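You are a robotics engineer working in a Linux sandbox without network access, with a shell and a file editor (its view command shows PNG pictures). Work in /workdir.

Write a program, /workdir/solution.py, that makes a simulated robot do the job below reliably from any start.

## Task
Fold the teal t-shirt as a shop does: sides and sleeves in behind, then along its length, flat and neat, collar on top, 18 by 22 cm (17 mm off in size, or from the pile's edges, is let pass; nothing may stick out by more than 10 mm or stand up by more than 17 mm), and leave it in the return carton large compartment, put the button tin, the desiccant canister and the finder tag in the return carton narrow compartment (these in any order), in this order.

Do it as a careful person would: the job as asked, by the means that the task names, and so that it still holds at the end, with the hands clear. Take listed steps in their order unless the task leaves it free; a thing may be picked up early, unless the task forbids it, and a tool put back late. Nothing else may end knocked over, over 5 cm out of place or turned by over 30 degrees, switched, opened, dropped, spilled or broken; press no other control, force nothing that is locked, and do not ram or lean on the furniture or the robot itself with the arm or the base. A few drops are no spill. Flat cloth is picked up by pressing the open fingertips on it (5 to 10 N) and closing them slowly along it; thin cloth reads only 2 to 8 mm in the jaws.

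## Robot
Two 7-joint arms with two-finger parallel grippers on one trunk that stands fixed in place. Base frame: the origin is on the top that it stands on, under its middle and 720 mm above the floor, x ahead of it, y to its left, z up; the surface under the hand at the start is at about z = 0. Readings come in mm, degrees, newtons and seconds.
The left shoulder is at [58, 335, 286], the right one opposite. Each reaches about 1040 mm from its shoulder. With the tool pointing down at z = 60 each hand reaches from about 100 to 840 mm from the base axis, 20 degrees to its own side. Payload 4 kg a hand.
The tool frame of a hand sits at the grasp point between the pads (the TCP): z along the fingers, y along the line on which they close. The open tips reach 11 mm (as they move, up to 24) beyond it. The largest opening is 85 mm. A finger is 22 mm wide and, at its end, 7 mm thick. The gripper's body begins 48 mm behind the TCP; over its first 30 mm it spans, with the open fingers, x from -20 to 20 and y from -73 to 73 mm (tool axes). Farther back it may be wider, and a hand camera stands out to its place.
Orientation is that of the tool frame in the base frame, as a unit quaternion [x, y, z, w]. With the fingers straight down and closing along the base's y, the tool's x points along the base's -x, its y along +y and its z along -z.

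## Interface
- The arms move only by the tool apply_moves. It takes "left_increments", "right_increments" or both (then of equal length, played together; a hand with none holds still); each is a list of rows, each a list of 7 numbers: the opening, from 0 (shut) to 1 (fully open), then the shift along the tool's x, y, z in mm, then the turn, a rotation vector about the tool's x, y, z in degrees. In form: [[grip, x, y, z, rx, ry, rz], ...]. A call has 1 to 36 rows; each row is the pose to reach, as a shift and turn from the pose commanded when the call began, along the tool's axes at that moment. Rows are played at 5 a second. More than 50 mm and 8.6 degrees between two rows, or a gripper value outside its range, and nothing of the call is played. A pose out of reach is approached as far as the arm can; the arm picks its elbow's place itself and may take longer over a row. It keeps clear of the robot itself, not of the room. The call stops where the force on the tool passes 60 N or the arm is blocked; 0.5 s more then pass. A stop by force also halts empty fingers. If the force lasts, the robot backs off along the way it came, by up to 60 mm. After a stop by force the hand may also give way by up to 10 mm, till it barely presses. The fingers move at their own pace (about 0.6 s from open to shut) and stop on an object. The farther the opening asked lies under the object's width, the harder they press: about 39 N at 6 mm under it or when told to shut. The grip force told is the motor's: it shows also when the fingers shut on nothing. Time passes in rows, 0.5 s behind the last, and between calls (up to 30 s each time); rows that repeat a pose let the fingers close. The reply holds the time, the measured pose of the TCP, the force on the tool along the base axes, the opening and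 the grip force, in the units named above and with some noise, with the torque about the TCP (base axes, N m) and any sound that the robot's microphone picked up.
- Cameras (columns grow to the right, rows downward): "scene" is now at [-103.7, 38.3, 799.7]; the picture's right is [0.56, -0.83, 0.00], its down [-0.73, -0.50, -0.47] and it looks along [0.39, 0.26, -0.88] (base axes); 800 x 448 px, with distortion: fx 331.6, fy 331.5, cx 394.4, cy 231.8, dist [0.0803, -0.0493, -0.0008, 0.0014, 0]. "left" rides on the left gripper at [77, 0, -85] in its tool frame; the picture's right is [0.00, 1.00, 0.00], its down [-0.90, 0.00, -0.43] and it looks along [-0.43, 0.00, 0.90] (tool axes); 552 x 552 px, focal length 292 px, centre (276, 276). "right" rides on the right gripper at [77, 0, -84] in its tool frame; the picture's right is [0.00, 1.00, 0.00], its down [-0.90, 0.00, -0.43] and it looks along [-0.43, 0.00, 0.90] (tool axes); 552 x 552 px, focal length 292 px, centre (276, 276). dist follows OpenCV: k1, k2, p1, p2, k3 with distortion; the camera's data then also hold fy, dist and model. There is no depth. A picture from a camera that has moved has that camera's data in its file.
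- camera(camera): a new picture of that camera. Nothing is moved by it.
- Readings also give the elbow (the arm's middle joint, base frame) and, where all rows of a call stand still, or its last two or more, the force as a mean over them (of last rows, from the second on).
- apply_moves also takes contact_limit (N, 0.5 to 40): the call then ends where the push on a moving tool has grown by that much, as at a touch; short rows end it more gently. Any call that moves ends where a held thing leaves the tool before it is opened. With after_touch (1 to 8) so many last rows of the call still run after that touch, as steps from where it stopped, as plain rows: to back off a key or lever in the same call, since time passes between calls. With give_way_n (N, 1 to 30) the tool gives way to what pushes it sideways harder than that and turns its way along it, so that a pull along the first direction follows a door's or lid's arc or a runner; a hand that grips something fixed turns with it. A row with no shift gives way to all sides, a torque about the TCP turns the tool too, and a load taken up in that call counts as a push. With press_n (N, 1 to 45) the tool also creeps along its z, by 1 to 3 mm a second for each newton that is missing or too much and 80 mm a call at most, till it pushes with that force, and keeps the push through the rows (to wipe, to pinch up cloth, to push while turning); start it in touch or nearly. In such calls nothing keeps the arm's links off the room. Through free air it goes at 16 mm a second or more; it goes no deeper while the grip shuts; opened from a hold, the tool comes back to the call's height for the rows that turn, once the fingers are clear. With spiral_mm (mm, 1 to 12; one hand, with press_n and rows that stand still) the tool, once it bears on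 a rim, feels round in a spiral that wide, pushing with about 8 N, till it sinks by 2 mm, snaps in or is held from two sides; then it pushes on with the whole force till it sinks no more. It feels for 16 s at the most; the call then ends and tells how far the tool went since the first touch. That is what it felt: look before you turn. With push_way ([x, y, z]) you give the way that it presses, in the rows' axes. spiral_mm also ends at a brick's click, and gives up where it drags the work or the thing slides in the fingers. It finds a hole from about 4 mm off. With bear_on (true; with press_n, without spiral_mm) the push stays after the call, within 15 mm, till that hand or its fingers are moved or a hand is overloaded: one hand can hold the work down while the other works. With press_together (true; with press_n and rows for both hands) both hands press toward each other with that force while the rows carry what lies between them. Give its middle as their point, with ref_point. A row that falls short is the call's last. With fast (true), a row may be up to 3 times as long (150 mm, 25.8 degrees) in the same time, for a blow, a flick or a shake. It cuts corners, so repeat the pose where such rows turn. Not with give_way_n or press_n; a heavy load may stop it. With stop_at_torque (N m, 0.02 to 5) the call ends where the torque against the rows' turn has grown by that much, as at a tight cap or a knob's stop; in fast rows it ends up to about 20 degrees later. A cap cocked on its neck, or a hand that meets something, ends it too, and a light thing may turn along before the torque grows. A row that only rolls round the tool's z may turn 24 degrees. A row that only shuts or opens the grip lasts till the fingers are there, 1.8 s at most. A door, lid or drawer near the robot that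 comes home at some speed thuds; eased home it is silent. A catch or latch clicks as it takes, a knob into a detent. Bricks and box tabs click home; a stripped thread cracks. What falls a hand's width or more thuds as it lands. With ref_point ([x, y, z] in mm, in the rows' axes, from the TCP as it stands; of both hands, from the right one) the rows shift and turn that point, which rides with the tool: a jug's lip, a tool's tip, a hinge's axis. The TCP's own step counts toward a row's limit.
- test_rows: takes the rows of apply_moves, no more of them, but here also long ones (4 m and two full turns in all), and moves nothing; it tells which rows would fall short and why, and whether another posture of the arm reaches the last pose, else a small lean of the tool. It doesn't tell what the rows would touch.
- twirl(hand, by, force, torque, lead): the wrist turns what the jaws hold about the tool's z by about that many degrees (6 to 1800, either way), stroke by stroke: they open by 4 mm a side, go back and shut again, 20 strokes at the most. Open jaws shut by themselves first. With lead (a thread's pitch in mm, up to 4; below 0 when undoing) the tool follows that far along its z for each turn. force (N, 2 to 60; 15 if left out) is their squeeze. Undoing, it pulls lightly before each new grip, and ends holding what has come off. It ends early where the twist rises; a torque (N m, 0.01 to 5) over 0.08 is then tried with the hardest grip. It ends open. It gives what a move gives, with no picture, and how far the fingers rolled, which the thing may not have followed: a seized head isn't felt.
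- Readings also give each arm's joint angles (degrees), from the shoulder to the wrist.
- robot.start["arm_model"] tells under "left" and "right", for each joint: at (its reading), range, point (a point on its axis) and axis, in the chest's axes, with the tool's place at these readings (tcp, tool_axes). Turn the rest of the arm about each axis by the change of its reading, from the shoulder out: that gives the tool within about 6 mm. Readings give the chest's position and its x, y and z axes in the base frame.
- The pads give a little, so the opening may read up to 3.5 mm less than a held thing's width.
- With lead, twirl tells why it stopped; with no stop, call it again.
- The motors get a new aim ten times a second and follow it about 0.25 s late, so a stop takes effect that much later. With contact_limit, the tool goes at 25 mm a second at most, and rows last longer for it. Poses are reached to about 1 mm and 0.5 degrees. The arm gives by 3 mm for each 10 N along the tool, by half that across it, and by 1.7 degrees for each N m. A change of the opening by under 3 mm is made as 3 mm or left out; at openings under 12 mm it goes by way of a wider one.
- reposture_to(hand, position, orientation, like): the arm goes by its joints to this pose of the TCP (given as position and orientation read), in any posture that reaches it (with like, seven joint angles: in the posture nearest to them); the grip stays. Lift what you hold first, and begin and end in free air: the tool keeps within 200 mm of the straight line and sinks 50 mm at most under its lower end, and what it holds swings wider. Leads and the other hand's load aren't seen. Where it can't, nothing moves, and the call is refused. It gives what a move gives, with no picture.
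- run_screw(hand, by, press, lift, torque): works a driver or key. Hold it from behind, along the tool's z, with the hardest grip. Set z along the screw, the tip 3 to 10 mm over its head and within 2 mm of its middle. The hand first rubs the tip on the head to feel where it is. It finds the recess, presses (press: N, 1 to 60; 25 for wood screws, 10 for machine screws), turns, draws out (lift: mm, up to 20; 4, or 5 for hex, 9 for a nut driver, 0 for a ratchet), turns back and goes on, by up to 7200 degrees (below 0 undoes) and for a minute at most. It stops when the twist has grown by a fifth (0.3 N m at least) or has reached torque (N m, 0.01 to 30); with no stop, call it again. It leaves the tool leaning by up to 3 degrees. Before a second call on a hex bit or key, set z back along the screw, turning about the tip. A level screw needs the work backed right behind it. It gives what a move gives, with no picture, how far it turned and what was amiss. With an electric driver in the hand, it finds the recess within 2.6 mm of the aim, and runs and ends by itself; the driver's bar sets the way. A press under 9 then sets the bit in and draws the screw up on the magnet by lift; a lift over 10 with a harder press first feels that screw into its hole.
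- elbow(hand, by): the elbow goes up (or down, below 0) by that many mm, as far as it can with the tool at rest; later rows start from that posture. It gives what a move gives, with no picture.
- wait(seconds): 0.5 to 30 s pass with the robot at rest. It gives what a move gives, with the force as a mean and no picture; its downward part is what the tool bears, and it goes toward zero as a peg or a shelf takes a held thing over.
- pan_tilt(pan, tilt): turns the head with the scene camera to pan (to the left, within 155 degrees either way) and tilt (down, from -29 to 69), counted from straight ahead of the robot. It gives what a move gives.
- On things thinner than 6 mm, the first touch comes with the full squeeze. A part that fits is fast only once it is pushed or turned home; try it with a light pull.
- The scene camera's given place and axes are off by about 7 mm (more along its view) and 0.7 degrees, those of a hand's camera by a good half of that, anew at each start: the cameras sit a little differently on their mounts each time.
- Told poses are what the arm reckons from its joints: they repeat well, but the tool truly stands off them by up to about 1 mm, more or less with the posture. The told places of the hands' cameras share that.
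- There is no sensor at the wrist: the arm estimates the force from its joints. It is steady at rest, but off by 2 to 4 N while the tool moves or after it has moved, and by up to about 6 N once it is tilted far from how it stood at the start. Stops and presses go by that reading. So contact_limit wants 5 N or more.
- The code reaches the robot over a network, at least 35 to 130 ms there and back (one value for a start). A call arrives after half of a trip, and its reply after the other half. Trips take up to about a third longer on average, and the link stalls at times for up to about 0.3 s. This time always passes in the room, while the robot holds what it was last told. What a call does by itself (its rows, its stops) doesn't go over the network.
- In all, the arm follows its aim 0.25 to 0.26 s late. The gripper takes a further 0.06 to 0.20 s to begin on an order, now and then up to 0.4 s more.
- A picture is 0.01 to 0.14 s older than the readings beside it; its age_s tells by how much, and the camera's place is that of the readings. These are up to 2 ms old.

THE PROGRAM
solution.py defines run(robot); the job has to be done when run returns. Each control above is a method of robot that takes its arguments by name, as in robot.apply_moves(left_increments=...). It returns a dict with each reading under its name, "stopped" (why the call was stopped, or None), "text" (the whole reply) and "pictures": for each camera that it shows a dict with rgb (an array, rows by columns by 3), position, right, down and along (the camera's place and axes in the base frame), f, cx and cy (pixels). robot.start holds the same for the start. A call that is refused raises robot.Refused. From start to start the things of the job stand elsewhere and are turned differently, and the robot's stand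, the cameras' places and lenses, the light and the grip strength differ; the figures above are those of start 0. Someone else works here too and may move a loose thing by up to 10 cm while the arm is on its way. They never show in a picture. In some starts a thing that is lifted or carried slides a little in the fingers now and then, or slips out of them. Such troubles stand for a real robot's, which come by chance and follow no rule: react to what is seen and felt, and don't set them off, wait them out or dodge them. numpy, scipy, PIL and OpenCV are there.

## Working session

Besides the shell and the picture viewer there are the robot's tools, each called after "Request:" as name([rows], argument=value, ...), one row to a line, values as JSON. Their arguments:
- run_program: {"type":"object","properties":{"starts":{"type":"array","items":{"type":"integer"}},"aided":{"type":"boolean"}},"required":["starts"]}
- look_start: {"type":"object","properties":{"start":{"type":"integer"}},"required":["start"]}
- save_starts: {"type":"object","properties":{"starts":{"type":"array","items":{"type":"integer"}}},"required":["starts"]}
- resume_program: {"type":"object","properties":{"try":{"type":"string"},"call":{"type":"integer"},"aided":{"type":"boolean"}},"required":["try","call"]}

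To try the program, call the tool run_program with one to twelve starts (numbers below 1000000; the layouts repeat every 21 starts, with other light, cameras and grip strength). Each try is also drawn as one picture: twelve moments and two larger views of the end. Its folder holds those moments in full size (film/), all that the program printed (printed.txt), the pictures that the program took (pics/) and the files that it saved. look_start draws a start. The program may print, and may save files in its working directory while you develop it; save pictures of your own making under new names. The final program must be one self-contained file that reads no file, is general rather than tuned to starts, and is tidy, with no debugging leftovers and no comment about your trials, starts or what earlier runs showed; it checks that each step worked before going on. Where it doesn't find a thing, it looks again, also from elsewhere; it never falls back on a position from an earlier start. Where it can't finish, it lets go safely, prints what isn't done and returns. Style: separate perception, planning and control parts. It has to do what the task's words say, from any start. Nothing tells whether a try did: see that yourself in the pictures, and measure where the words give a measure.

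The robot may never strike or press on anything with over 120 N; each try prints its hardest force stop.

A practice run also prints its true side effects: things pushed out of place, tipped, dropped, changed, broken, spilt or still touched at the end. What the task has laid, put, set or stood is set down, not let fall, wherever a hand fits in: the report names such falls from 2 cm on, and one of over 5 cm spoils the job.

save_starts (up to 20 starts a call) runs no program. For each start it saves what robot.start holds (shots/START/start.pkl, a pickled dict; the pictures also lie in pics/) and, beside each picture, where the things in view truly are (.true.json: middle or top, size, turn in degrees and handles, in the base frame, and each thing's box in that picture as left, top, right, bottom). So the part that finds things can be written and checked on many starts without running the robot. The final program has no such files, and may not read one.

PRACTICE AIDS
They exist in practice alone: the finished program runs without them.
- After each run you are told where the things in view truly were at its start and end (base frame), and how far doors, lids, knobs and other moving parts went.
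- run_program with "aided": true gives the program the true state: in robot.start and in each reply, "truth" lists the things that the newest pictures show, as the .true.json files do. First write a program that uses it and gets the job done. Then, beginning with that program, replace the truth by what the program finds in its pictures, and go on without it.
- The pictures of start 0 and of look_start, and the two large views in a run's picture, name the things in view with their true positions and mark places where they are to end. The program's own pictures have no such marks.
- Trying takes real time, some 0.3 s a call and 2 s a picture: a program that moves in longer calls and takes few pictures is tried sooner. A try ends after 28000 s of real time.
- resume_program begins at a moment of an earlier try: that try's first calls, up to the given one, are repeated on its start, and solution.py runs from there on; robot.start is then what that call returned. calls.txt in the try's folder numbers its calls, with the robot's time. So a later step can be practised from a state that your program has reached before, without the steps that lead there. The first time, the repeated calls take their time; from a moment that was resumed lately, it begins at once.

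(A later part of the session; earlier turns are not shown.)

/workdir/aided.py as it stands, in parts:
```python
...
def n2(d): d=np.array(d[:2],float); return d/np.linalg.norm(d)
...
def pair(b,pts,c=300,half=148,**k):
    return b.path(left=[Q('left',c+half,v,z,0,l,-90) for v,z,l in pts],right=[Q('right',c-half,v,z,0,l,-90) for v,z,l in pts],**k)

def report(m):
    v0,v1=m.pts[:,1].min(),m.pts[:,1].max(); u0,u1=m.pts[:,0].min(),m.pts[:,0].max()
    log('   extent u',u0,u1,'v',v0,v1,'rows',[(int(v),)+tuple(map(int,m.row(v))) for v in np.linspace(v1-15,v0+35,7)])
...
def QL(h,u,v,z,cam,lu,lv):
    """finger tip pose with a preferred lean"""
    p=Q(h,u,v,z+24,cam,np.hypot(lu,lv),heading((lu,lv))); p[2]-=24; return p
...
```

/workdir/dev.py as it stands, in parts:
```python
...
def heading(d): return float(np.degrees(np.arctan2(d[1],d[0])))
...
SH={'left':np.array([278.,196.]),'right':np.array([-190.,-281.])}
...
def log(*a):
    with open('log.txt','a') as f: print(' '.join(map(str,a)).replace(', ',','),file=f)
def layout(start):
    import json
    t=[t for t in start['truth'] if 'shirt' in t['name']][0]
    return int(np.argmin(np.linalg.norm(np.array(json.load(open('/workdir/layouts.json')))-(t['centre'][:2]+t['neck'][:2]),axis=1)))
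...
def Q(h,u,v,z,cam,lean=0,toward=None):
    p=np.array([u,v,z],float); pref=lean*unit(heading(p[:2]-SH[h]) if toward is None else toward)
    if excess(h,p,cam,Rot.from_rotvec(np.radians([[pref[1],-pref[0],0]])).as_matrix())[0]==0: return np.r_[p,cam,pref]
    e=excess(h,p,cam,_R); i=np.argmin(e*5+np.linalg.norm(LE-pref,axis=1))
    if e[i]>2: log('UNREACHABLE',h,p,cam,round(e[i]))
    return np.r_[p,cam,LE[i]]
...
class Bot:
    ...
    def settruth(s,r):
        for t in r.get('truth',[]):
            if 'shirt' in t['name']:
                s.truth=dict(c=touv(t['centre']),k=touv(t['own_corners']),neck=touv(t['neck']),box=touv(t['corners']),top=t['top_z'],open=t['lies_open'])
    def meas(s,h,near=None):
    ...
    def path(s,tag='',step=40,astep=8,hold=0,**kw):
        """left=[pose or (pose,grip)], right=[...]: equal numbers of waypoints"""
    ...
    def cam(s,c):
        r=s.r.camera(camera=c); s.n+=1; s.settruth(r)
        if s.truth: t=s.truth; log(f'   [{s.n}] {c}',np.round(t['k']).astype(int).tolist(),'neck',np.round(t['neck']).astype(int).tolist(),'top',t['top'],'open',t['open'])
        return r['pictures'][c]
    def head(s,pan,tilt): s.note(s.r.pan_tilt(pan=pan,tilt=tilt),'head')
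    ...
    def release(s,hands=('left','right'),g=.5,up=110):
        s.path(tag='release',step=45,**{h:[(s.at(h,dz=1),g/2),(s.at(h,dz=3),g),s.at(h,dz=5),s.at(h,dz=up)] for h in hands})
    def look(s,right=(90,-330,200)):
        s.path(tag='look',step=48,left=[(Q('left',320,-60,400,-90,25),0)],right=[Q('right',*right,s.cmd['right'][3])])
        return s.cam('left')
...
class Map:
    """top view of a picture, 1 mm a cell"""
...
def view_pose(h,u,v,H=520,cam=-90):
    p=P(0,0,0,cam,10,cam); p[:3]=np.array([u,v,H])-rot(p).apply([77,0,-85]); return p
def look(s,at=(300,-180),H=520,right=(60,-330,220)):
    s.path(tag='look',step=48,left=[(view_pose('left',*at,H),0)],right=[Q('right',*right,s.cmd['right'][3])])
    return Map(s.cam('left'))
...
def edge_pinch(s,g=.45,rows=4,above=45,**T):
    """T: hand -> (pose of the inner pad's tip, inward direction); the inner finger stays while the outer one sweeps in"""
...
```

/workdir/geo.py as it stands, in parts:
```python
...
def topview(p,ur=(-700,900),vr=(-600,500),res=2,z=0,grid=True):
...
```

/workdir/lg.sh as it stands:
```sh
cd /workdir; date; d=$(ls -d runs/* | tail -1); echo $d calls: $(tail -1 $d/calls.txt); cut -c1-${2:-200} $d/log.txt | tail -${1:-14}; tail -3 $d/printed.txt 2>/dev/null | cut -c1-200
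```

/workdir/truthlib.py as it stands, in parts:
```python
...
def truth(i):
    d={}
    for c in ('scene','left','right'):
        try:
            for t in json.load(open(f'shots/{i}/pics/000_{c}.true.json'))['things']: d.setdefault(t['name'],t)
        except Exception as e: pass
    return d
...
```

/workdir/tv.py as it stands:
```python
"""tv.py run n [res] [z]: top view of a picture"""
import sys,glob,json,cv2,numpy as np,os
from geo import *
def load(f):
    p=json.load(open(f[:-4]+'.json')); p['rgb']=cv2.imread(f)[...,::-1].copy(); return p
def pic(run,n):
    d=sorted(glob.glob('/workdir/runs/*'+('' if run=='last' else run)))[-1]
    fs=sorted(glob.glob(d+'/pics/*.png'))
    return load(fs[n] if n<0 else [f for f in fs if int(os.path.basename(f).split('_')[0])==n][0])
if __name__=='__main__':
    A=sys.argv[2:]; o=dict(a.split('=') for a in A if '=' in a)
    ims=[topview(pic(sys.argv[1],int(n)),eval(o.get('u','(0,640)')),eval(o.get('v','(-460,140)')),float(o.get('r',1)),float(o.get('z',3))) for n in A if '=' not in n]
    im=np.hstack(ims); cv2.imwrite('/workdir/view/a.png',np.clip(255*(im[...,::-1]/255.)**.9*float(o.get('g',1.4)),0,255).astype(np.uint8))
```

```bash
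cd /workdir && grep -E "pat|left \[" runs/022_start1/log.txt | cut -c1-130; ./lg.sh 40 170 | grep -vE "release|look|down"; python st.py 022_start1 -2 -1 "u=(560,810)" "v=(-190,70)"; cp view/a.png view/1.png;  python show.py last -4 s=380 c=4; python -c "
import cv2,numpy as np
a=cv2.imread('view/1.png');b=cv2.imread('view/a.png');a=cv2.copyMakeBorder(a,0,0,0,b.shape[1]-a.shape[1],0)
cv2.imwrite('view/a.png',np.vstack([a,b]))"
```

```text
[1   30 t=274.6] pat L [732,-148,33,90,0,0] w55.6 F[1,0,2] | R [351,-201,250,0,0,0] w34.0 F[0,2,-2] 
[2   44 t=275.5] pat L [731,-149,59,90,0,0] w55.2 F[0,0,1] | R [351,-201,250,0,0,0] w34.0 F[0,2,-2] 
   [3] left [[612,22,6],[731,34,10],[738,-35,16],[643,-60,11]] neck [685,46,6] top 39.0 open 0.28
[4   86 t=279.4] pat L [636,-119,58,90,0,0] w55.2 F[1,1,1] | R [351,-201,250,0,0,0] w34.0 F[1,1,-1] 
   [5] left [[612,22,6],[731,34,11],[737,-35,16],[643,-60,11]] neck [684,45,6] top 38.0 open 0.27
[6  114 t=283.2] pat L [731,-88,59,90,0,0] w55.2 F[1,1,-1] | R [351,-201,250,0,0,0] w34.0 F[1,2,-1] 
   [7] left [[612,22,6],[731,34,11],[738,-36,17],[643,-61,11]] neck [685,45,6] top 38.0 open 0.27
[8  141 t=287.0] pat L [636,-59,58,90,0,0] w55.2 F[0,-1,1] | R [351,-201,250,0,0,0] w34.0 F[1,2,-1] 
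   [9] left [[612,23,7],[731,34,11],[737,-35,16],[644,-62,11]] neck [682,45,6] top 37.0 open 0.27
[10  187 t=290.9] pat L [732,-28,58,90,0,0] w55.2 F[1,1,0] | R [351,-201,250,0,0,0] w34.0 F[1,1,-1] 
   [11] left [[612,23,6],[730,33,11],[736,-35,17],[645,-62,13]] neck [681,47,6] top 35.0 open 0.28
[12  226 t=294.7] pat L [636,1,58,90,0,0] w55.2 F[1,1,1] | R [351,-201,250,0,0,0] w34.0 F[1,2,-1] 
   [13] left [[612,23,6],[728,35,9],[736,-35,18],[644,-62,11]] neck [678,52,6] top 36.0 open 0.28
   [16] left [[612,23,6],[728,35,9],[736,-35,18],[644,-62,11]] neck [678,52,6] top 36.0 open 0.28
   [18] left [[612,23,6],[728,35,9],[736,-35,18],[644,-62,11]] neck [678,52,6] top 36.0 open 0.28
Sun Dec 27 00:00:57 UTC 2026
runs/023_start1 calls: 111 252.3 s camera
VARIANT 1 23:55:32
   [1] left [[156,51,7],[473,45,12],[535,-260,9],[125,-247,1]] neck [317,-359,2] top 29.0 open 0.91
[2    7 t=212.3]  L [459,28,120,-90,-3,3] w36.0 F[0,1,0] | R [520,-271,122,90,0,0] w34.4 F[0,0,-1] 
[4   32 t=215.8] close L [461,26,26,-90,-3,3] w2.8 F[0,2,4] | R [520,-272,27,90,0,0] w2.0 F[1,2,1] 
[5   81 t=222.0] hang L [128,33,475,-91,-6,-6] w2.4 F[2,1,0] | R [38,-271,537,90,12,-9] w2.0 F[1,2,-1] 
   [6] scene [[141,60,141],[126,45,452],[45,-264,510],[24,-235,45]] neck [22,-342,280] top 519.0 open 0.14
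[7  123 t=227.5] lay L [455,28,36,-90,-10,0] w2.4 F[1,0,1] | R [512,-277,38,90,0,0] w2.0 F[0,1,-2] 
   [10] left [[175,73,2],[466,46,4],[524,-272,16],[54,-243,3]] neck [286,-361,2] top 24.0 open 0.96
   extent u 51.0 538.0 v -383.0 72.0 rows [(57,172,340),(-10,163,462),(-78,154,461),(-145,144,459),(-213,64,504),(-280,82,532),(-348,184,434)]
[11  142 t=234.5]  L [190,58,119,-90,9,18] w36.0 F[1,1,0] | R [68,-238,120,90,-6,0] w34.0 F[1,1,-1] 
[13  162 t=237.7] close L [186,50,27,-90,9,18] w2.4 F[1,0,3] | R [71,-238,27,90,-6,0] w2.4 F[-2,1,8] 
[14  202 t=242.9] hang L [585,29,451,-91,0,0] w2.4 F[1,1,1] | R [563,-271,563,90,54,0] w2.4 F[0,0,-3] 
   [15] scene [[585,40,422],[544,10,129],[624,-287,65],[584,-277,546]] neck [532,-320,301] top 554.0 open 0.18
[16  258 t=248.6] lay L [197,27,37,-90,18,9] w2.4 F[2,1,-1] | R [84,-269,37,90,-3,-6] w2.4 F[0,2,-1] 
   [19] left [[202,49,2],[413,14,2],[535,-306,1],[80,-281,7]] neck [310,-347,12] top 48.0 open 0.83
   extent u 75.0 544.0 v -354.0 49.0 rows [(34,193,381),(-24,188,458),(-83,181,463),(-142,171,469),(-201,118,474),(-260,75,529),(-319,181,531)]
/workdir/runs/023_start1 4
```

View /workdir/view/a.png

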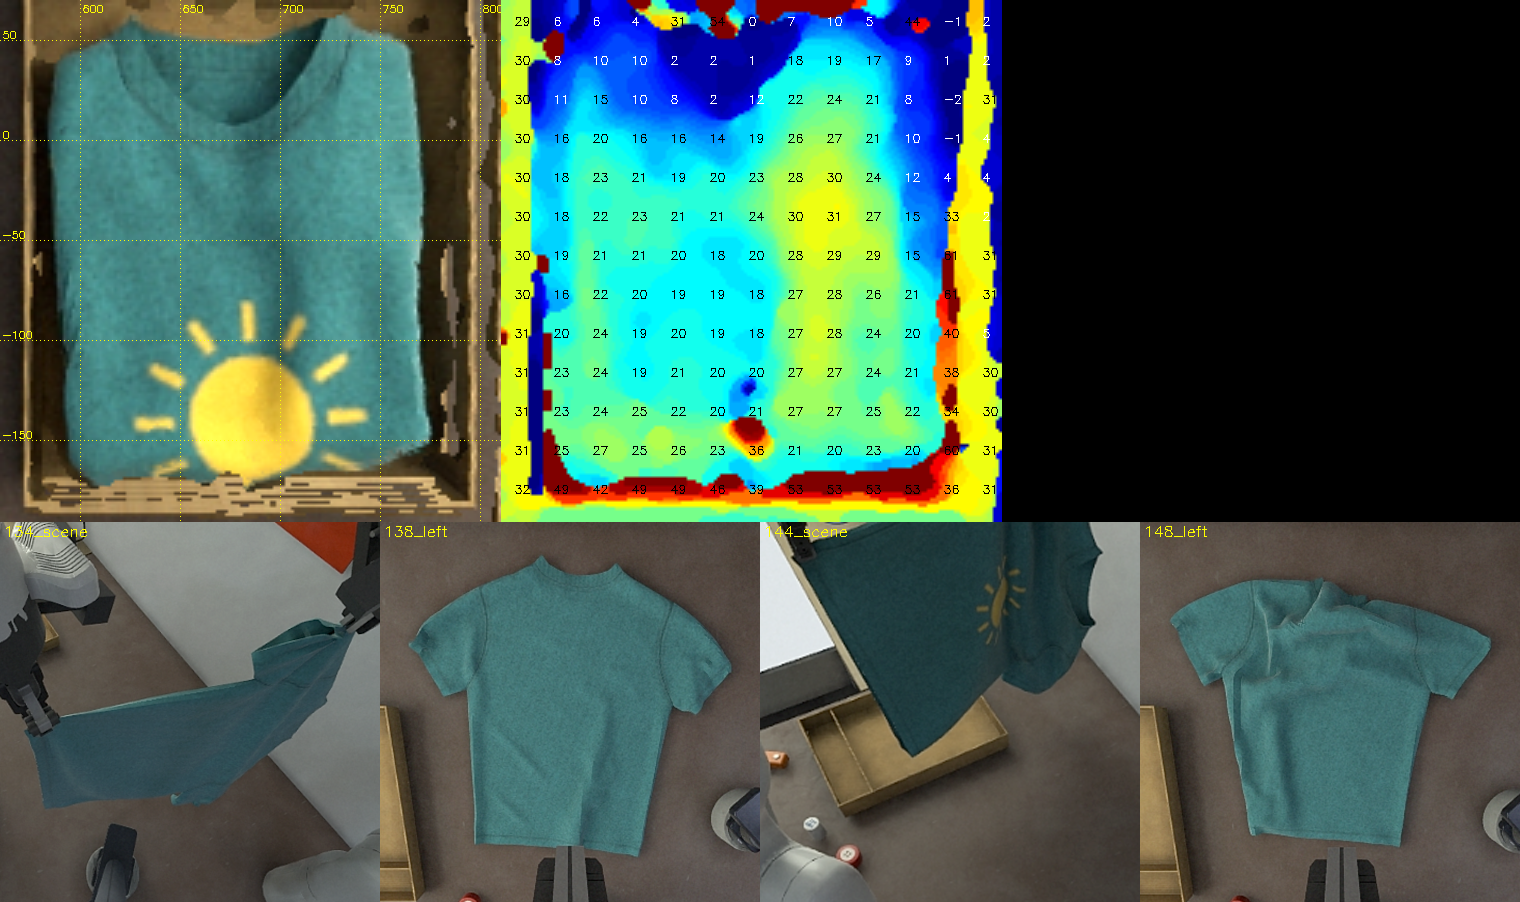

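```bash
cd /workdir && cat > solution.py <<'E'
import sys; sys.path.insert(0,'/workdir')
from aided import *
def run(robot):
    b=Bot(robot); b.grip['left']=0; b.grip['right']=0
    pair(b,[(-150,470,10),(-160,440,10),(-385,215,35)],half=145,step=45,hold=2); b.cam('scene')
    pair(b,[(-385,470,35)],half=145,step=45,hold=2); b.cam('scene')
    pair(b,[(-360,430,33),(10,50,5),(35,30,0)],half=145,step=45)
    b.release(); m=b.look(at=(300,-150)); report(m)
E
```

```text
(no output)
```

Request:
resume_program(try="012_start1", call=69, aided=true)

```text
start 1: the program ran to its end; ended at 162 s after 8 calls; force stops 0; side effects: none; picture: runs/024_start1/film.png
truly, at the start (base frame, mm): return carton large compartment top [518.0, 451.0, 4.0], turned -135.0 degrees; teal t-shirt middle [219.0, 156.0, 26.0], its own corners (two of the hem, then the upper outer ends) [[216.0, 138.0, 1.0], [267.0, 181.0, 1.0], [300.0, 207.0, 5.0], [156.0, 80.0, 1.0]], the middle of its top edge [333.0, 174.0, 1.0], 24% lying open; button tin middle [225.0, 462.0, 10.0], turned -16.0 degrees; return carton narrow compartment top [402.0, 566.0, 4.0], turned -135.0 degrees; desiccant canister middle [258.0, 539.0, 17.0], turned 75.0 degrees; finder tag middle [378.0, 688.0, 11.0], turned -171.0 degrees
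truly, at the end (base frame, mm): return carton large compartment top [518.0, 451.0, 4.0], turned -135.0 degrees; teal t-shirt middle [330.0, 92.0, 4.0], its own corners (two of the hem, then the upper outer ends) [[58.0, 135.0, 6.0], [291.0, 361.0, 2.0], [584.0, 178.0, 2.0], [253.0, -94.0, 1.0]], the middle of its top edge [466.0, -53.0, 2.0], 97% lying open; button tin middle [225.0, 462.0, 10.0], turned -16.0 degrees; return carton narrow compartment top [402.0, 566.0, 4.0], turned -135.0 degrees; desiccant canister middle [258.0, 539.0, 17.0], turned 75.0 degrees; finder tag middle [378.0, 688.0, 11.0], turned -171.0 degrees
```

```bash
cd /workdir && ./lg.sh 40 170; python show.py last -3 s=450 c=3
```

```text
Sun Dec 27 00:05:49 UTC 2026
runs/024_start1 calls: 77 162.2 s camera
[1   29 t=149.9]  L [446,-385,215,0,0,-35] w2.8 F[2,1,0] | R [156,-385,215,0,0,-35] w3.6 F[1,2,-1] 
   [2] scene [[136,-394,200],[462,-399,192],[523,-218,1],[134,-279,1]] neck [286,-141,6] top 207.0 open 0.56
[3   46 t=152.2]  L [445,-385,470,0,0,-35] w2.8 F[1,1,1] | R [154,-385,470,0,0,-35] w3.6 F[2,1,-4] 
   [4] scene [[135,-395,455],[462,-400,447],[529,-397,121],[114,-401,121]] neck [286,-396,47] top 462.0 open 0.13
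[5   74 t=155.8]  L [447,35,30,0,-6,3] w2.8 F[1,0,1] | R [157,35,31,0,0,0] w3.6 F[0,1,0] 
[6   83 t=158.4] release L [446,34,140,0,-6,3] w42.8 F[0,0,1] | R [156,35,140,0,0,0] w42.4 F[0,1,-1] 
[7   89 t=162.1] look L [300,-89,422,-90,0,-10] w0.0 F[1,1,0] | R [61,-330,219,0,0,0] w42.4 F[0,2,-1] 
   [8] left [[136,54,6],[461,49,2],[539,-287,2],[112,-245,1]] neck [292,-367,2] top 32.0 open 0.97
   extent u 93.0 544.0 v -379.0 56.0 rows [(41,139,458),(-23,142,460),(-87,138,459),(-151,136,458),(-215,93,510),(-279,103,544),(-344,174,440)]
/workdir/runs/024_start1 3
```

View /workdir/view/a.png

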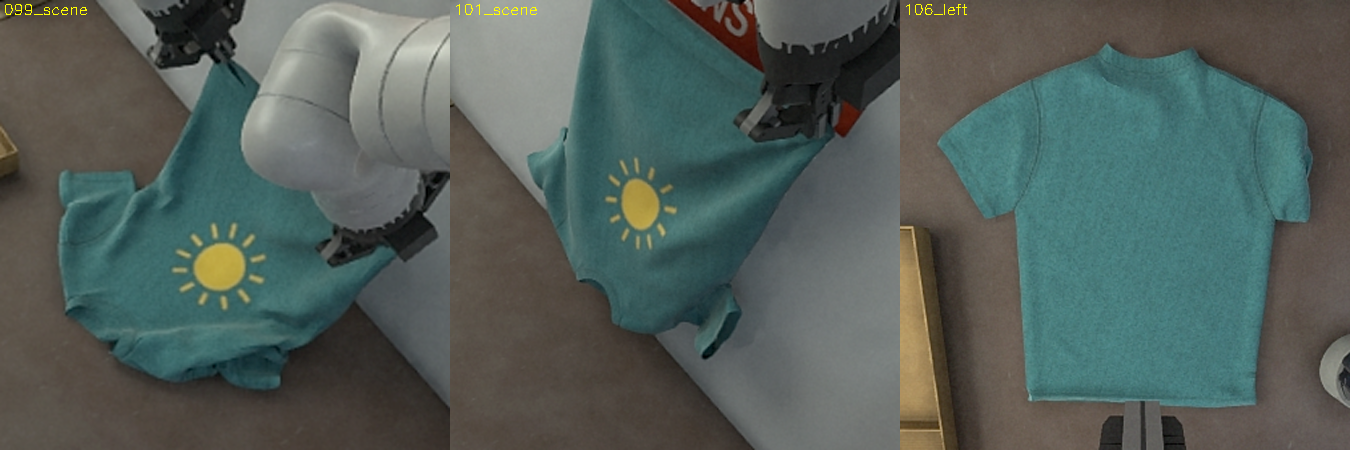

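```bash
cd /workdir && cat >> dev.py <<'E'
def near_cam(h,p,axis,pref):
    """camera heading along this axis (either way) within the wrist's range and nearest to pref"""
    a=heading(np.array(p[:2])-SH[h]); c=[x for x in (axis+180*k for k in range(-3,4)) if abs(x-a)<150]
    return min(c,key=lambda x:abs(x-pref))
E
cat >> aided.py <<'E'
def tip_of(m,score,r=45):
    p=m.pts[np.argmax(score)]; q=m.pts[np.linalg.norm(m.pts-p,axis=1)<r]; return p,n2(q.mean(0)-p)
def tip_pinch(b,h,p,n,d,g,pref,z=1,**other):
    s=p+d*n; cam=near_cam(h,s,heading(n)+90,pref); T=QL(h,*s,z,cam,0,0)
    b.path(step=48,**{h:[(Q(h,*s,150,cam,np.hypot(*T[4:]),heading(T[4:])),g)]},**other)
    return b.edge_pinch(g=g,above=70,**{h:(T,n)})
E
cat > solution.py <<'E'
import sys; sys.path.insert(0,'/workdir')
from aided import *
def run(robot):
    b=Bot(robot); lay=layout(robot.start); uc=472 if lay==7 else 572; log('layout',lay)
    b.path(step=48,left=[(view_pose('left',uc+88,40,500,90),0)],right=[Q('right',150,-300,250,45)]); b.cam('left')
    m=Map(b.cam('scene'),z=12); t=b.truth
    if lay%3==2: p,n=tip_of(m,-np.linalg.norm(m.pts-(t['k'][3,:2]*2-t['c'][:2]),axis=1))
    if lay%3!=2 or np.hypot(*p)<120: p,n=tip_of(m,np.hypot(*m.pts.T)); log('neck')
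    log('tip',p,n.round(2)); b.head(20,64)
    tip_pinch(b,'right',p,n,24,.6,45,left=[Q('left',uc+60,120,380,0)])
    c=b.cmd['right'][3]; u0=uc-72
    b.path(step=45,tag='hang',hold=2,right=[Q('right',p[0],p[1]-20,200,c),Q('right',u0-40,-70,420,30),Q('right',u0,-50,585,30)]); b.cam('scene')
    e=np.array([max(u0-420,70),-310.]); z=585-np.linalg.norm(e-[u0,-50])
    b.path(step=45,tag='rope',right=[Q('right',*(e+[u0,-50])/2,(585+z)/2,30),Q('right',*e,z,30)],left=[Q('left',uc+60,120,380,-45),Q('left',uc,60,400,-90)])
    b.path(step=48,left=[view_pose('left',u0-90,-110,480)]); m=Map(b.cam('left'))
    p,n=tip_of(m,np.linalg.norm(m.pts-e,axis=1)); L=np.linalg.norm(p+14*n-e)+.75*(z-25); log('tip',p,n.round(2),'L',L)
    tip_pinch(b,'left',p,n,17,.38,-45,z=0); b.cam('left')
    L*=.95; cl=b.cmd['left'][3]; d=np.array([np.cos(.26),np.sin(.26)]); E=np.array([uc-50,-20])
    b.path(step=45,tag='hang',hold=2,left=[Q('left',p[0],p[1]-30,200,cl),Q('left',uc+30,-365,375,cl)],right=[Q('right',e[0]+15,e[1],240,30),Q('right',uc+30-L,-350,375,30)]); b.cam('scene')
    b.path(step=45,tag='lay',left=[Q('left',*(E+[40,-170]),205,cl),Q('left',*E,36,cl)],right=[Q('right',*(E-L*d+[35,-100]),205,30),Q('right',*(E-L*d),45,30)])
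    b.release(); m=b.look(at=(300,-150))
E
```

```text
(no output)
```

Request:
run_program(starts=[0,1,2,3,4,5,6,7,8,14,17,19], aided=true)

```text
start 0: the program ran to its end; ended at 41 s after 22 calls; force stops 0; side effects: none; picture: runs/025_start0/film.png
truly, at the start (base frame, mm): return carton large compartment top [518.0, 451.0, 4.0], turned -135.0 degrees; teal t-shirt middle [139.0, 152.0, 26.0], its own corners (two of the hem, then the upper outer ends) [[131.0, 135.0, 1.0], [192.0, 163.0, 1.0], [230.0, 181.0, 5.0], [59.0, 95.0, 1.0]], the middle of its top edge [254.0, 140.0, 1.0], 24% lying open; button tin middle [223.0, 417.0, 10.0], turned -147.0 degrees; return carton narrow compartment top [402.0, 566.0, 4.0], turned -135.0 degrees; desiccant canister middle [329.0, 627.0, 17.0], turned -123.0 degrees; finder tag middle [372.0, 667.0, 11.0], turned 142.0 degrees; return carton middle [496.0, 472.0, 18.0], turned -135.0 degrees
truly, at the end (base frame, mm): return carton large compartment top [518.0, 451.0, 4.0], turned -135.0 degrees; teal t-shirt middle [331.0, 138.0, 14.0], its own corners (two of the hem, then the upper outer ends) [[405.0, 344.0, 2.0], [439.0, 313.0, 7.0], [379.0, 19.0, 12.0], [418.0, 41.0, 1.0]], the middle of its top edge [187.0, -10.0, 16.0], 38% lying open; button tin middle [223.0, 417.0, 10.0], turned -147.0 degrees; return carton narrow compartment top [402.0, 566.0, 4.0], turned -135.0 degrees; desiccant canister middle [329.0, 627.0, 17.0], turned -123.0 degrees; finder tag middle [372.0, 667.0, 11.0], turned 142.0 degrees
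truly, parts that move: power unit switch turns from -14 (shut) to 14 (open) degrees: -14 at the start, -14 to -14 on the way, -14 at the end

start 1: the program ran to its end; ended at 36 s after 22 calls; force stops 0; side effects: none; picture: runs/025_start1/film.png
truly, at the start (base frame, mm): return carton large compartment top [518.0, 451.0, 4.0], turned -135.0 degrees; teal t-shirt middle [219.0, 156.0, 26.0], its own corners (two of the hem, then the upper outer ends) [[216.0, 138.0, 1.0], [267.0, 181.0, 1.0], [300.0, 207.0, 5.0], [156.0, 80.0, 1.0]], the middle of its top edge [333.0, 174.0, 1.0], 24% lying open; button tin middle [225.0, 462.0, 10.0], turned -16.0 degrees; return carton narrow compartment top [402.0, 566.0, 4.0], turned -135.0 degrees; desiccant canister middle [258.0, 539.0, 17.0], turned 75.0 degrees; finder tag middle [378.0, 688.0, 11.0], turned -171.0 degrees
truly, at the end (base frame, mm): return carton large compartment top [518.0, 451.0, 4.0], turned -135.0 degrees; teal t-shirt middle [319.0, 154.0, 12.0], its own corners (two of the hem, then the upper outer ends) [[406.0, 343.0, 3.0], [387.0, 340.0, 14.0], [325.0, 148.0, 38.0], [418.0, 38.0, 1.0]], the middle of its top edge [187.0, -14.0, 18.0], 43% lying open; button tin middle [225.0, 462.0, 10.0], turned -16.0 degrees; return carton narrow compartment top [402.0, 566.0, 4.0], turned -135.0 degrees; desiccant canister middle [258.0, 539.0, 17.0], turned 75.0 degrees; finder tag middle [378.0, 688.0, 11.0], turned -171.0 degrees

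start 2: the program ran to its end; ended at 41 s after 22 calls; force stops 0; side effects: none; picture: runs/025_start2/film.png
truly, at the start (base frame, mm): return carton large compartment top [518.0, 451.0, 4.0], turned -135.0 degrees; teal t-shirt middle [181.0, 120.0, 26.0], its own corners (two of the hem, then the upper outer ends) [[183.0, 102.0, 1.0], [221.0, 157.0, 1.0], [245.0, 191.0, 5.0], [141.0, 30.0, 1.0]], the middle of its top edge [286.0, 168.0, 1.0], 24% lying open; button tin middle [271.0, 558.0, 10.0], turned -47.0 degrees; return carton narrow compartment top [402.0, 567.0, 4.0], turned -135.0 degrees; desiccant canister middle [386.0, 659.0, 17.0], turned 51.0 degrees; finder tag middle [413.0, 710.0, 11.0], turned -126.0 degrees
truly, at the end (base frame, mm): return carton large compartment top [518.0, 451.0, 4.0], turned -135.0 degrees; teal t-shirt middle [363.0, 110.0, 10.0], its own corners (two of the hem, then the upper outer ends) [[428.0, 110.0, 2.0], [371.0, 352.0, 13.0], [595.0, 116.0, 7.0], [161.0, -17.0, 1.0]], the middle of its top edge [400.0, -50.0, 2.0], 63% lying open; button tin middle [271.0, 558.0, 10.0], turned -47.0 degrees; return carton narrow compartment top [402.0, 567.0, 4.0], turned -135.0 degrees; desiccant canister middle [386.0, 659.0, 17.0], turned 51.0 degrees; finder tag middle [413.0, 710.0, 11.0], turned -126.0 degrees

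start 3: the program ran to its end; ended at 39 s after 22 calls; force stops 0; side effects: none; picture: runs/025_start3/film.png
truly, at the start (base frame, mm): return carton large compartment top [518.0, 451.0, 4.0], turned -135.0 degrees; teal t-shirt middle [173.0, 160.0, 26.0], its own corners (two of the hem, then the upper outer ends) [[175.0, 141.0, 1.0], [212.0, 197.0, 1.0], [235.0, 232.0, 5.0], [135.0, 68.0, 1.0]], the middle of its top edge [277.0, 210.0, 1.0], 24% lying open; button tin middle [286.0, 427.0, 10.0], turned -46.0 degrees; return carton narrow compartment top [402.0, 567.0, 4.0], turned -135.0 degrees; desiccant canister middle [271.0, 532.0, 17.0], turned -151.0 degrees; finder tag middle [427.0, 702.0, 11.0], turned 90.0 degrees; return carton middle [496.0, 473.0, 18.0], turned -135.0 degrees
truly, at the end (base frame, mm): return carton large compartment top [518.0, 451.0, 4.0], turned -135.0 degrees; teal t-shirt middle [344.0, 107.0, 13.0], its own corners (two of the hem, then the upper outer ends) [[528.0, 186.0, 3.0], [393.0, 341.0, 2.0], [394.0, 18.0, 26.0], [332.0, -20.0, 1.0]], the middle of its top edge [192.0, -1.0, 18.0], 54% lying open; button tin middle [286.0, 427.0, 10.0], turned -46.0 degrees; return carton narrow compartment top [402.0, 567.0, 4.0], turned -135.0 degrees; desiccant canister middle [271.0, 532.0, 17.0], turned -151.0 degrees; finder tag middle [427.0, 702.0, 11.0], turned 90.0 degrees
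truly, parts that move: power unit switch turns from -14 (shut) to 14 (open) degrees: -14 at the start, -14 to -14 on the way, -14 at the end

start 4: the program ran to its end; ended at 38 s after 22 calls; force stops 0; side effects: none; picture: runs/025_start4/film.png
truly, at the start (base frame, mm): return carton large compartment top [518.0, 451.0, 4.0], turned -135.0 degrees; teal t-shirt middle [135.0, 116.0, 26.0], its own corners (two of the hem, then the upper outer ends) [[139.0, 97.0, 1.0], [171.0, 156.0, 1.0], [192.0, 192.0, 5.0], [104.0, 22.0, 1.0]], the middle of its top edge [235.0, 173.0, 1.0], 24% lying open; button tin middle [230.0, 425.0, 10.0], turned -98.0 degrees; return carton narrow compartment top [402.0, 567.0, 4.0], turned -135.0 degrees; desiccant canister middle [288.0, 590.0, 17.0], turned -158.0 degrees; finder tag middle [438.0, 716.0, 11.0], turned -11.0 degrees
truly, at the end (base frame, mm): return carton large compartment top [518.0, 451.0, 4.0], turned -135.0 degrees; teal t-shirt middle [328.0, 123.0, 14.0], its own corners (two of the hem, then the upper outer ends) [[382.0, 360.0, 10.0], [471.0, 242.0, 2.0], [353.0, 63.0, 26.0], [408.0, 54.0, 1.0]], the middle of its top edge [178.0, -40.0, 10.0], 42% lying open; button tin middle [230.0, 425.0, 10.0], turned -98.0 degrees; return carton narrow compartment top [402.0, 567.0, 4.0], turned -135.0 degrees; desiccant canister middle [288.0, 590.0, 17.0], turned -158.0 degrees; finder tag middle [438.0, 716.0, 11.0], turned -11.0 degrees

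start 5: the program ran to its end; ended at 38 s after 22 calls; force stops 0; side effects: none; picture: runs/025_start5/film.png
truly, at the start (base frame, mm): return carton large compartment top [518.0, 451.0, 4.0], turned -135.0 degrees; teal t-shirt middle [221.0, 153.0, 26.0], its own corners (two of the hem, then the upper outer ends) [[213.0, 136.0, 1.0], [273.0, 164.0, 1.0], [311.0, 183.0, 5.0], [141.0, 94.0, 1.0]], the middle of its top edge [336.0, 142.0, 1.0], 24% lying open; button tin middle [236.0, 480.0, 10.0], turned -165.0 degrees; return carton narrow compartment top [402.0, 567.0, 4.0], turned -135.0 degrees; desiccant canister middle [254.0, 564.0, 17.0], turned -132.0 degrees; finder tag middle [394.0, 708.0, 11.0], turned 61.0 degrees
truly, at the end (base frame, mm): return carton large compartment top [518.0, 451.0, 4.0], turned -135.0 degrees; teal t-shirt middle [355.0, 96.0, 6.0], its own corners (two of the hem, then the upper outer ends) [[423.0, 99.0, 2.0], [388.0, 369.0, 10.0], [594.0, 90.0, 10.0], [140.0, -46.0, 1.0]], the middle of its top edge [394.0, -78.0, 2.0], 73% lying open; button tin middle [236.0, 480.0, 10.0], turned -165.0 degrees; return carton narrow compartment top [402.0, 567.0, 4.0], turned -135.0 degrees; desiccant canister middle [254.0, 564.0, 17.0], turned -132.0 degrees; finder tag middle [394.0, 708.0, 11.0], turned 61.0 degrees

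start 6: the program ran to its end; ended at 39 s after 22 calls; force stops 0; side effects: none; picture: runs/025_start6/film.png
truly, at the start (base frame, mm): return carton large compartment top [518.0, 451.0, 4.0], turned -135.0 degrees; teal t-shirt middle [221.0, 209.0, 26.0], its own corners (two of the hem, then the upper outer ends) [[223.0, 191.0, 1.0], [261.0, 246.0, 1.0], [284.0, 281.0, 5.0], [181.0, 118.0, 1.0]], the middle of its top edge [325.0, 258.0, 1.0], 24% lying open; button tin middle [284.0, 584.0, 10.0], turned 64.0 degrees; return carton narrow compartment top [402.0, 567.0, 4.0], turned -135.0 degrees; desiccant canister middle [368.0, 623.0, 17.0], turned -152.0 degrees; finder tag middle [400.0, 688.0, 11.0], turned -67.0 degrees
truly, at the end (base frame, mm): return carton large compartment top [518.0, 451.0, 4.0], turned -135.0 degrees; teal t-shirt middle [332.0, 127.0, 15.0], its own corners (two of the hem, then the upper outer ends) [[452.0, 276.0, 2.0], [339.0, 321.0, 2.0], [366.0, 128.0, 46.0], [349.0, 4.0, 1.0]], the middle of its top edge [191.0, 1.0, 29.0], 43% lying open; button tin middle [284.0, 584.0, 10.0], turned 64.0 degrees; return carton narrow compartment top [402.0, 567.0, 4.0], turned -135.0 degrees; desiccant canister middle [368.0, 623.0, 17.0], turned -152.0 degrees; finder tag middle [400.0, 688.0, 11.0], turned -67.0 degrees
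truly, parts that move: power unit switch turns from -14 (shut) to 14 (open) degrees: -14 at the start, -14 to -14 on the way, -14 at the end

start 7: the program ran to its end; ended at 40 s after 22 calls; force stops 0; side effects: none; picture: runs/025_start7/film.png
truly, at the start (base frame, mm): return carton large compartment top [447.0, 380.0, 4.0], turned -135.0 degrees; teal t-shirt middle [144.0, 123.0, 26.0], its own corners (two of the hem, then the upper outer ends) [[142.0, 104.0, 1.0], [189.0, 151.0, 1.0], [219.0, 181.0, 5.0], [89.0, 40.0, 1.0]], the middle of its top edge [255.0, 151.0, 1.0], 24% lying open; button tin middle [169.0, 479.0, 10.0], turned 78.0 degrees; return carton narrow compartment top [331.0, 496.0, 4.0], turned -135.0 degrees; desiccant canister middle [248.0, 532.0, 17.0], turned 8.0 degrees; finder tag middle [339.0, 614.0, 11.0], turned 57.0 degrees; return carton middle [426.0, 402.0, 18.0], turned -135.0 degrees
truly, at the end (base frame, mm): return carton large compartment top [447.0, 380.0, 4.0], turned -135.0 degrees; teal t-shirt middle [280.0, 44.0, 10.0], its own corners (two of the hem, then the upper outer ends) [[481.0, 112.0, 2.0], [323.0, 286.0, 22.0], [280.0, 73.0, 12.0], [307.0, -128.0, 1.0]], the middle of its top edge [116.0, -84.0, 18.0], 61% lying open; button tin middle [169.0, 479.0, 10.0], turned 78.0 degrees; return carton narrow compartment top [331.0, 496.0, 4.0], turned -135.0 degrees; desiccant canister middle [248.0, 532.0, 17.0], turned 8.0 degrees; finder tag middle [339.0, 614.0, 11.0], turned 57.0 degrees
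truly, parts that move: power unit switch turns from -14 (shut) to 14 (open) degrees: -14 at the start, -14 to -14 on the way, -14 at the end

start 8: the program ran to its end; ended at 39 s after 22 calls; force stops 0; side effects: none; picture: runs/025_start8/film.png
truly, at the start (base frame, mm): return carton large compartment top [518.0, 451.0, 4.0], turned -135.0 degrees; teal t-shirt middle [162.0, 138.0, 26.0], its own corners (two of the hem, then the upper outer ends) [[164.0, 120.0, 1.0], [201.0, 176.0, 1.0], [223.0, 211.0, 5.0], [125.0, 46.0, 1.0]], the middle of its top edge [265.0, 189.0, 1.0], 24% lying open; button tin middle [199.0, 445.0, 10.0], turned 42.0 degrees; return carton narrow compartment top [402.0, 566.0, 4.0], turned -135.0 degrees; desiccant canister middle [356.0, 660.0, 17.0], turned 83.0 degrees; finder tag middle [406.0, 685.0, 11.0], turned 41.0 degrees; return carton middle [496.0, 472.0, 18.0], turned -135.0 degrees
truly, at the end (base frame, mm): return carton large compartment top [518.0, 451.0, 4.0], turned -135.0 degrees; teal t-shirt middle [340.0, 122.0, 14.0], its own corners (two of the hem, then the upper outer ends) [[410.0, 343.0, 2.0], [522.0, 167.0, 2.0], [343.0, 120.0, 43.0], [392.0, 44.0, 1.0]], the middle of its top edge [185.0, -13.0, 21.0], 47% lying open; button tin middle [199.0, 445.0, 10.0], turned 42.0 degrees; return carton narrow compartment top [402.0, 566.0, 4.0], turned -135.0 degrees; desiccant canister middle [356.0, 660.0, 17.0], turned 83.0 degrees; finder tag middle [406.0, 685.0, 11.0], turned 41.0 degrees

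start 14: the program ran to its end; ended at 41 s after 22 calls; force stops 0; side effects: none; picture: runs/025_start14/film.png
truly, at the start (base frame, mm): return carton large compartment top [518.0, 451.0, 4.0], turned -135.0 degrees; teal t-shirt middle [223.0, 164.0, 26.0], its own corners (two of the hem, then the upper outer ends) [[228.0, 146.0, 1.0], [255.0, 207.0, 1.0], [273.0, 246.0, 5.0], [200.0, 68.0, 1.0]], the middle of its top edge [317.0, 230.0, 1.0], 24% lying open; button tin middle [208.0, 350.0, 10.0], turned -98.0 degrees; return carton narrow compartment top [402.0, 567.0, 4.0], turned -135.0 degrees; desiccant canister middle [350.0, 625.0, 17.0], turned -64.0 degrees; finder tag middle [401.0, 692.0, 11.0], turned -77.0 degrees
truly, at the end (base frame, mm): return carton large compartment top [518.0, 451.0, 4.0], turned -135.0 degrees; teal t-shirt middle [363.0, 91.0, 7.0], its own corners (two of the hem, then the upper outer ends) [[422.0, 113.0, 2.0], [401.0, 354.0, 6.0], [600.0, 80.0, 8.0], [141.0, -39.0, 12.0]], the middle of its top edge [395.0, -80.0, 2.0], 72% lying open; button tin middle [208.0, 350.0, 10.0], turned -98.0 degrees; return carton narrow compartment top [402.0, 567.0, 4.0], turned -135.0 degrees; desiccant canister middle [350.0, 625.0, 17.0], turned -64.0 degrees; finder tag middle [401.0, 692.0, 11.0], turned -77.0 degrees
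truly, parts that move: power unit switch turns from -14 (shut) to 14 (open) degrees: -14 at the start, -14 to -14 on the way, -14 at the end

start 17: the program ran to its end; ended at 39 s after 22 calls; force stops 0; side effects: none; picture: runs/025_start17/film.png
truly, at the start (base frame, mm): return carton large compartment top [518.0, 451.0, 4.0], turned -135.0 degrees; teal t-shirt middle [135.0, 156.0, 25.0], its own corners (two of the hem, then the upper outer ends) [[137.0, 137.0, 1.0], [173.0, 194.0, 1.0], [195.0, 229.0, 5.0], [98.0, 64.0, 1.0]], the middle of its top edge [237.0, 208.0, 1.0], 24% lying open; button tin middle [250.0, 381.0, 10.0], turned 9.0 degrees; return carton narrow compartment top [402.0, 567.0, 4.0], turned -135.0 degrees; desiccant canister middle [329.0, 634.0, 17.0], turned 94.0 degrees; finder tag middle [430.0, 693.0, 11.0], turned 147.0 degrees; return carton middle [496.0, 473.0, 18.0], turned -135.0 degrees; grey plug middle [784.0, 482.0, 7.0], turned -135.0 degrees
truly, at the end (base frame, mm): return carton large compartment top [518.0, 451.0, 4.0], turned -135.0 degrees; teal t-shirt middle [305.0, 126.0, 12.0], its own corners (two of the hem, then the upper outer ends) [[372.0, 341.0, 8.0], [372.0, 325.0, 31.0], [357.0, -25.0, 1.0], [393.0, 45.0, 1.0]], the middle of its top edge [175.0, -41.0, 13.0], 41% lying open; button tin middle [250.0, 381.0, 10.0], turned 9.0 degrees; return carton narrow compartment top [402.0, 567.0, 4.0], turned -135.0 degrees; desiccant canister middle [329.0, 634.0, 17.0], turned 94.0 degrees; finder tag middle [430.0, 693.0, 11.0], turned 147.0 degrees
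truly, parts that move: power unit switch turns from -14 (shut) to 14 (open) degrees: -14 at the start, -14 to -14 on the way, -14 at the end

start 19: the program ran to its end; ended at 40 s after 22 calls; force stops 0; side effects: none; picture: runs/025_start19/film.png
truly, at the start (base frame, mm): return carton large compartment top [518.0, 451.0, 4.0], turned -135.0 degrees; teal t-shirt middle [229.0, 179.0, 26.0], its own corners (two of the hem, then the upper outer ends) [[229.0, 160.0, 1.0], [271.0, 213.0, 1.0], [297.0, 246.0, 5.0], [182.0, 91.0, 1.0]], the middle of its top edge [336.0, 220.0, 1.0], 24% lying open; button tin middle [268.0, 465.0, 10.0], turned -124.0 degrees; return carton narrow compartment top [402.0, 567.0, 4.0], turned -135.0 degrees; desiccant canister middle [307.0, 591.0, 17.0], turned -10.0 degrees; finder tag middle [436.0, 698.0, 11.0], turned 130.0 degrees; return carton middle [496.0, 473.0, 18.0], turned -135.0 degrees
truly, at the end (base frame, mm): return carton large compartment top [518.0, 451.0, 4.0], turned -135.0 degrees; teal t-shirt middle [349.0, 114.0, 12.0], its own corners (two of the hem, then the upper outer ends) [[514.0, 215.0, 2.0], [387.0, 365.0, 4.0], [373.0, 105.0, 17.0], [380.0, -40.0, 1.0]], the middle of its top edge [193.0, 22.0, 30.0], 57% lying open; button tin middle [268.0, 465.0, 10.0], turned -124.0 degrees; return carton narrow compartment top [402.0, 567.0, 4.0], turned -135.0 degrees; desiccant canister middle [307.0, 591.0, 17.0], turned -10.0 degrees; finder tag middle [436.0, 698.0, 11.0], turned 130.0 degrees
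```

```bash
cd /workdir; cat > grid.py <<'E'
"""grid.py prefix idx [cam=left] [c=4] [r=2] [u=] [v=]: top view of the idx-th picture of each run of a batch, with the true corners"""
import sys,glob,os,json,cv2,numpy as np
from geo import *
from tv import load
A=sys.argv[2:]; o=dict(a.split('=') for a in A if '=' in a); idx=[int(a) for a in A if '=' not in a]
ur,vr,res=eval(o.get('u','(0,640)')),eval(o.get('v','(-450,110)')),float(o.get('r',2)); T=[]
for d in sorted(glob.glob(f'/workdir/runs/{sys.argv[1]}_*'),key=lambda d:int(d.split('start')[-1])):
    if 'only' in o and d.split('start')[-1] not in o['only'].split(','): continue
    fs=[f for f in sorted(glob.glob(d+f"/pics/*_{o.get('cam','left')}.png")) if not os.path.basename(f).startswith('000')]
    for i in idx:
        if not -len(fs)<=i<len(fs): continue
        p=load(fs[i]); im=topview(p,ur,vr,res,float(o.get('z',3)),grid=False)[...,::-1].astype(float); im=np.clip(im*115/np.median(im[im>0]),0,255).astype(np.uint8).copy()
        tj=fs[i][:-4]+'.true.json'
        if os.path.exists(tj) and o.get('t','1')=='1':
            for t in json.load(open(tj))['things']:
                if 'shirt' in t['name']:
                    for k,q in zip('0123n',t['own_corners']+[t['neck']]):
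                        x,y=int(((q[0]+q[1])*S-ur[0])/res),int((vr[1]-(q[1]-q[0])*S)/res); cv2.circle(im,(x,y),2,(0,0,255),-1); cv2.putText(im,k,(x+3,y-3),0,.4,(255,255,255))
        cv2.putText(im,d.split('start')[-1]+':'+os.path.basename(fs[i])[:3],(3,14),0,.5,(0,255,255)); T.append(im)
c=int(o.get('c',4))
while len(T)%c: T.append(0*T[0])
cv2.imwrite('/workdir/view/a.png',np.vstack([np.hstack(T[i:i+c]) for i in range(0,len(T),c)]))
E
ls runs/025_start0/pics | tr '\n' ' '; grep -hE "SHORT|NOTE|UNREACH" runs/025_*/log.txt | cut -c1-150 | head -20; python grid.py 025 1 "v=(-420,60)"; cp view/a.png view/1.png; python grid.py 025 -1
```

```text
000_left.json 000_left.png 000_right.json 000_right.png 000_scene.json 000_scene.png 002_left.json 002_left.png 003_scene.json 003_scene.png 011_scene.json 011_scene.png 015_left.json 015_left.png 020_left.json 020_left.png 022_scene.json 022_scene.png 027_left.json 027_left.png 
```

View /workdir/view/1.png

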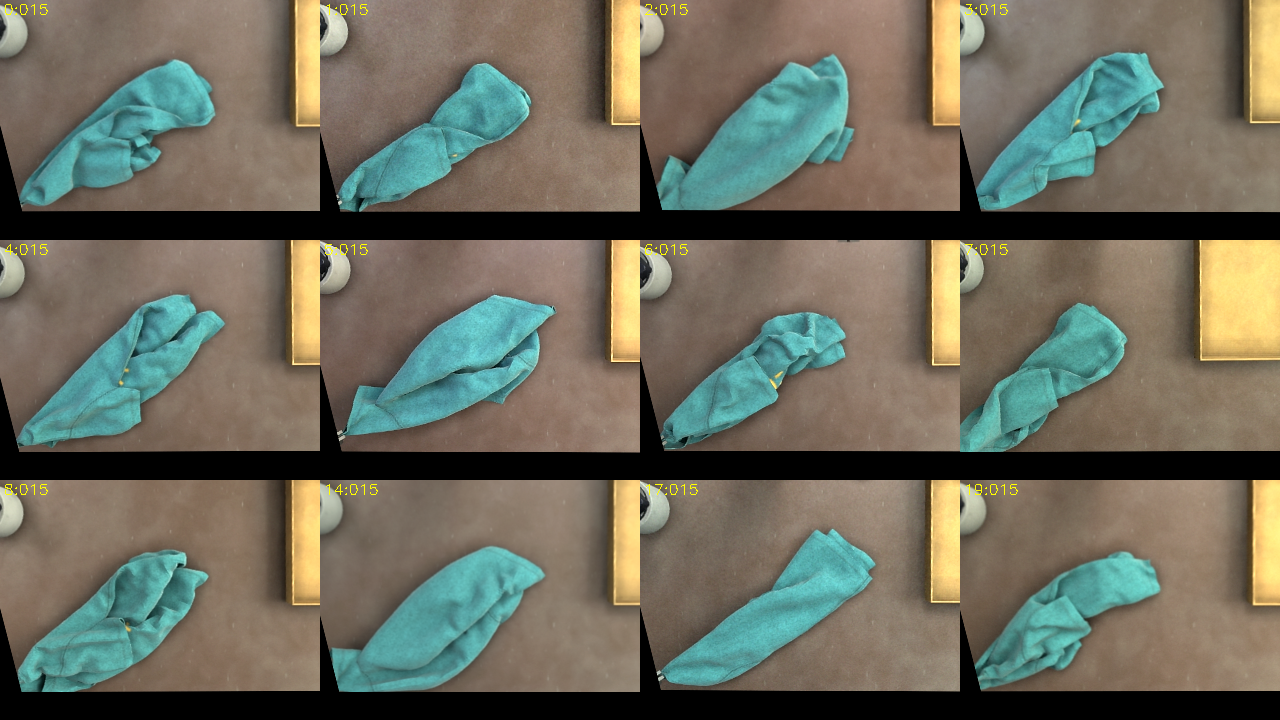

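View /workdir/view/a.png

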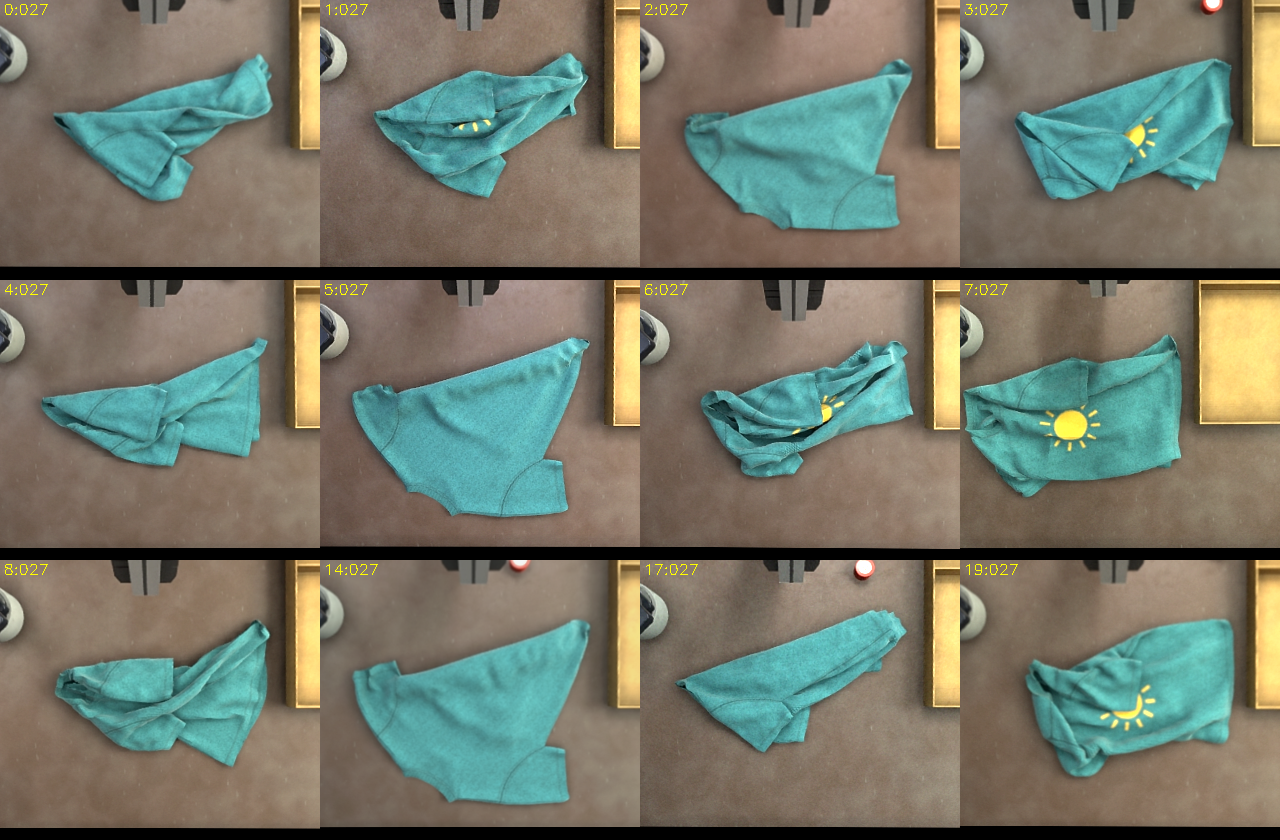

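```bash
cd /workdir && python grid.py 025 0 "u=(340,900)" "v=(-220,300)" r=1.75 z=20 t=0
```

```text
(no output)
```

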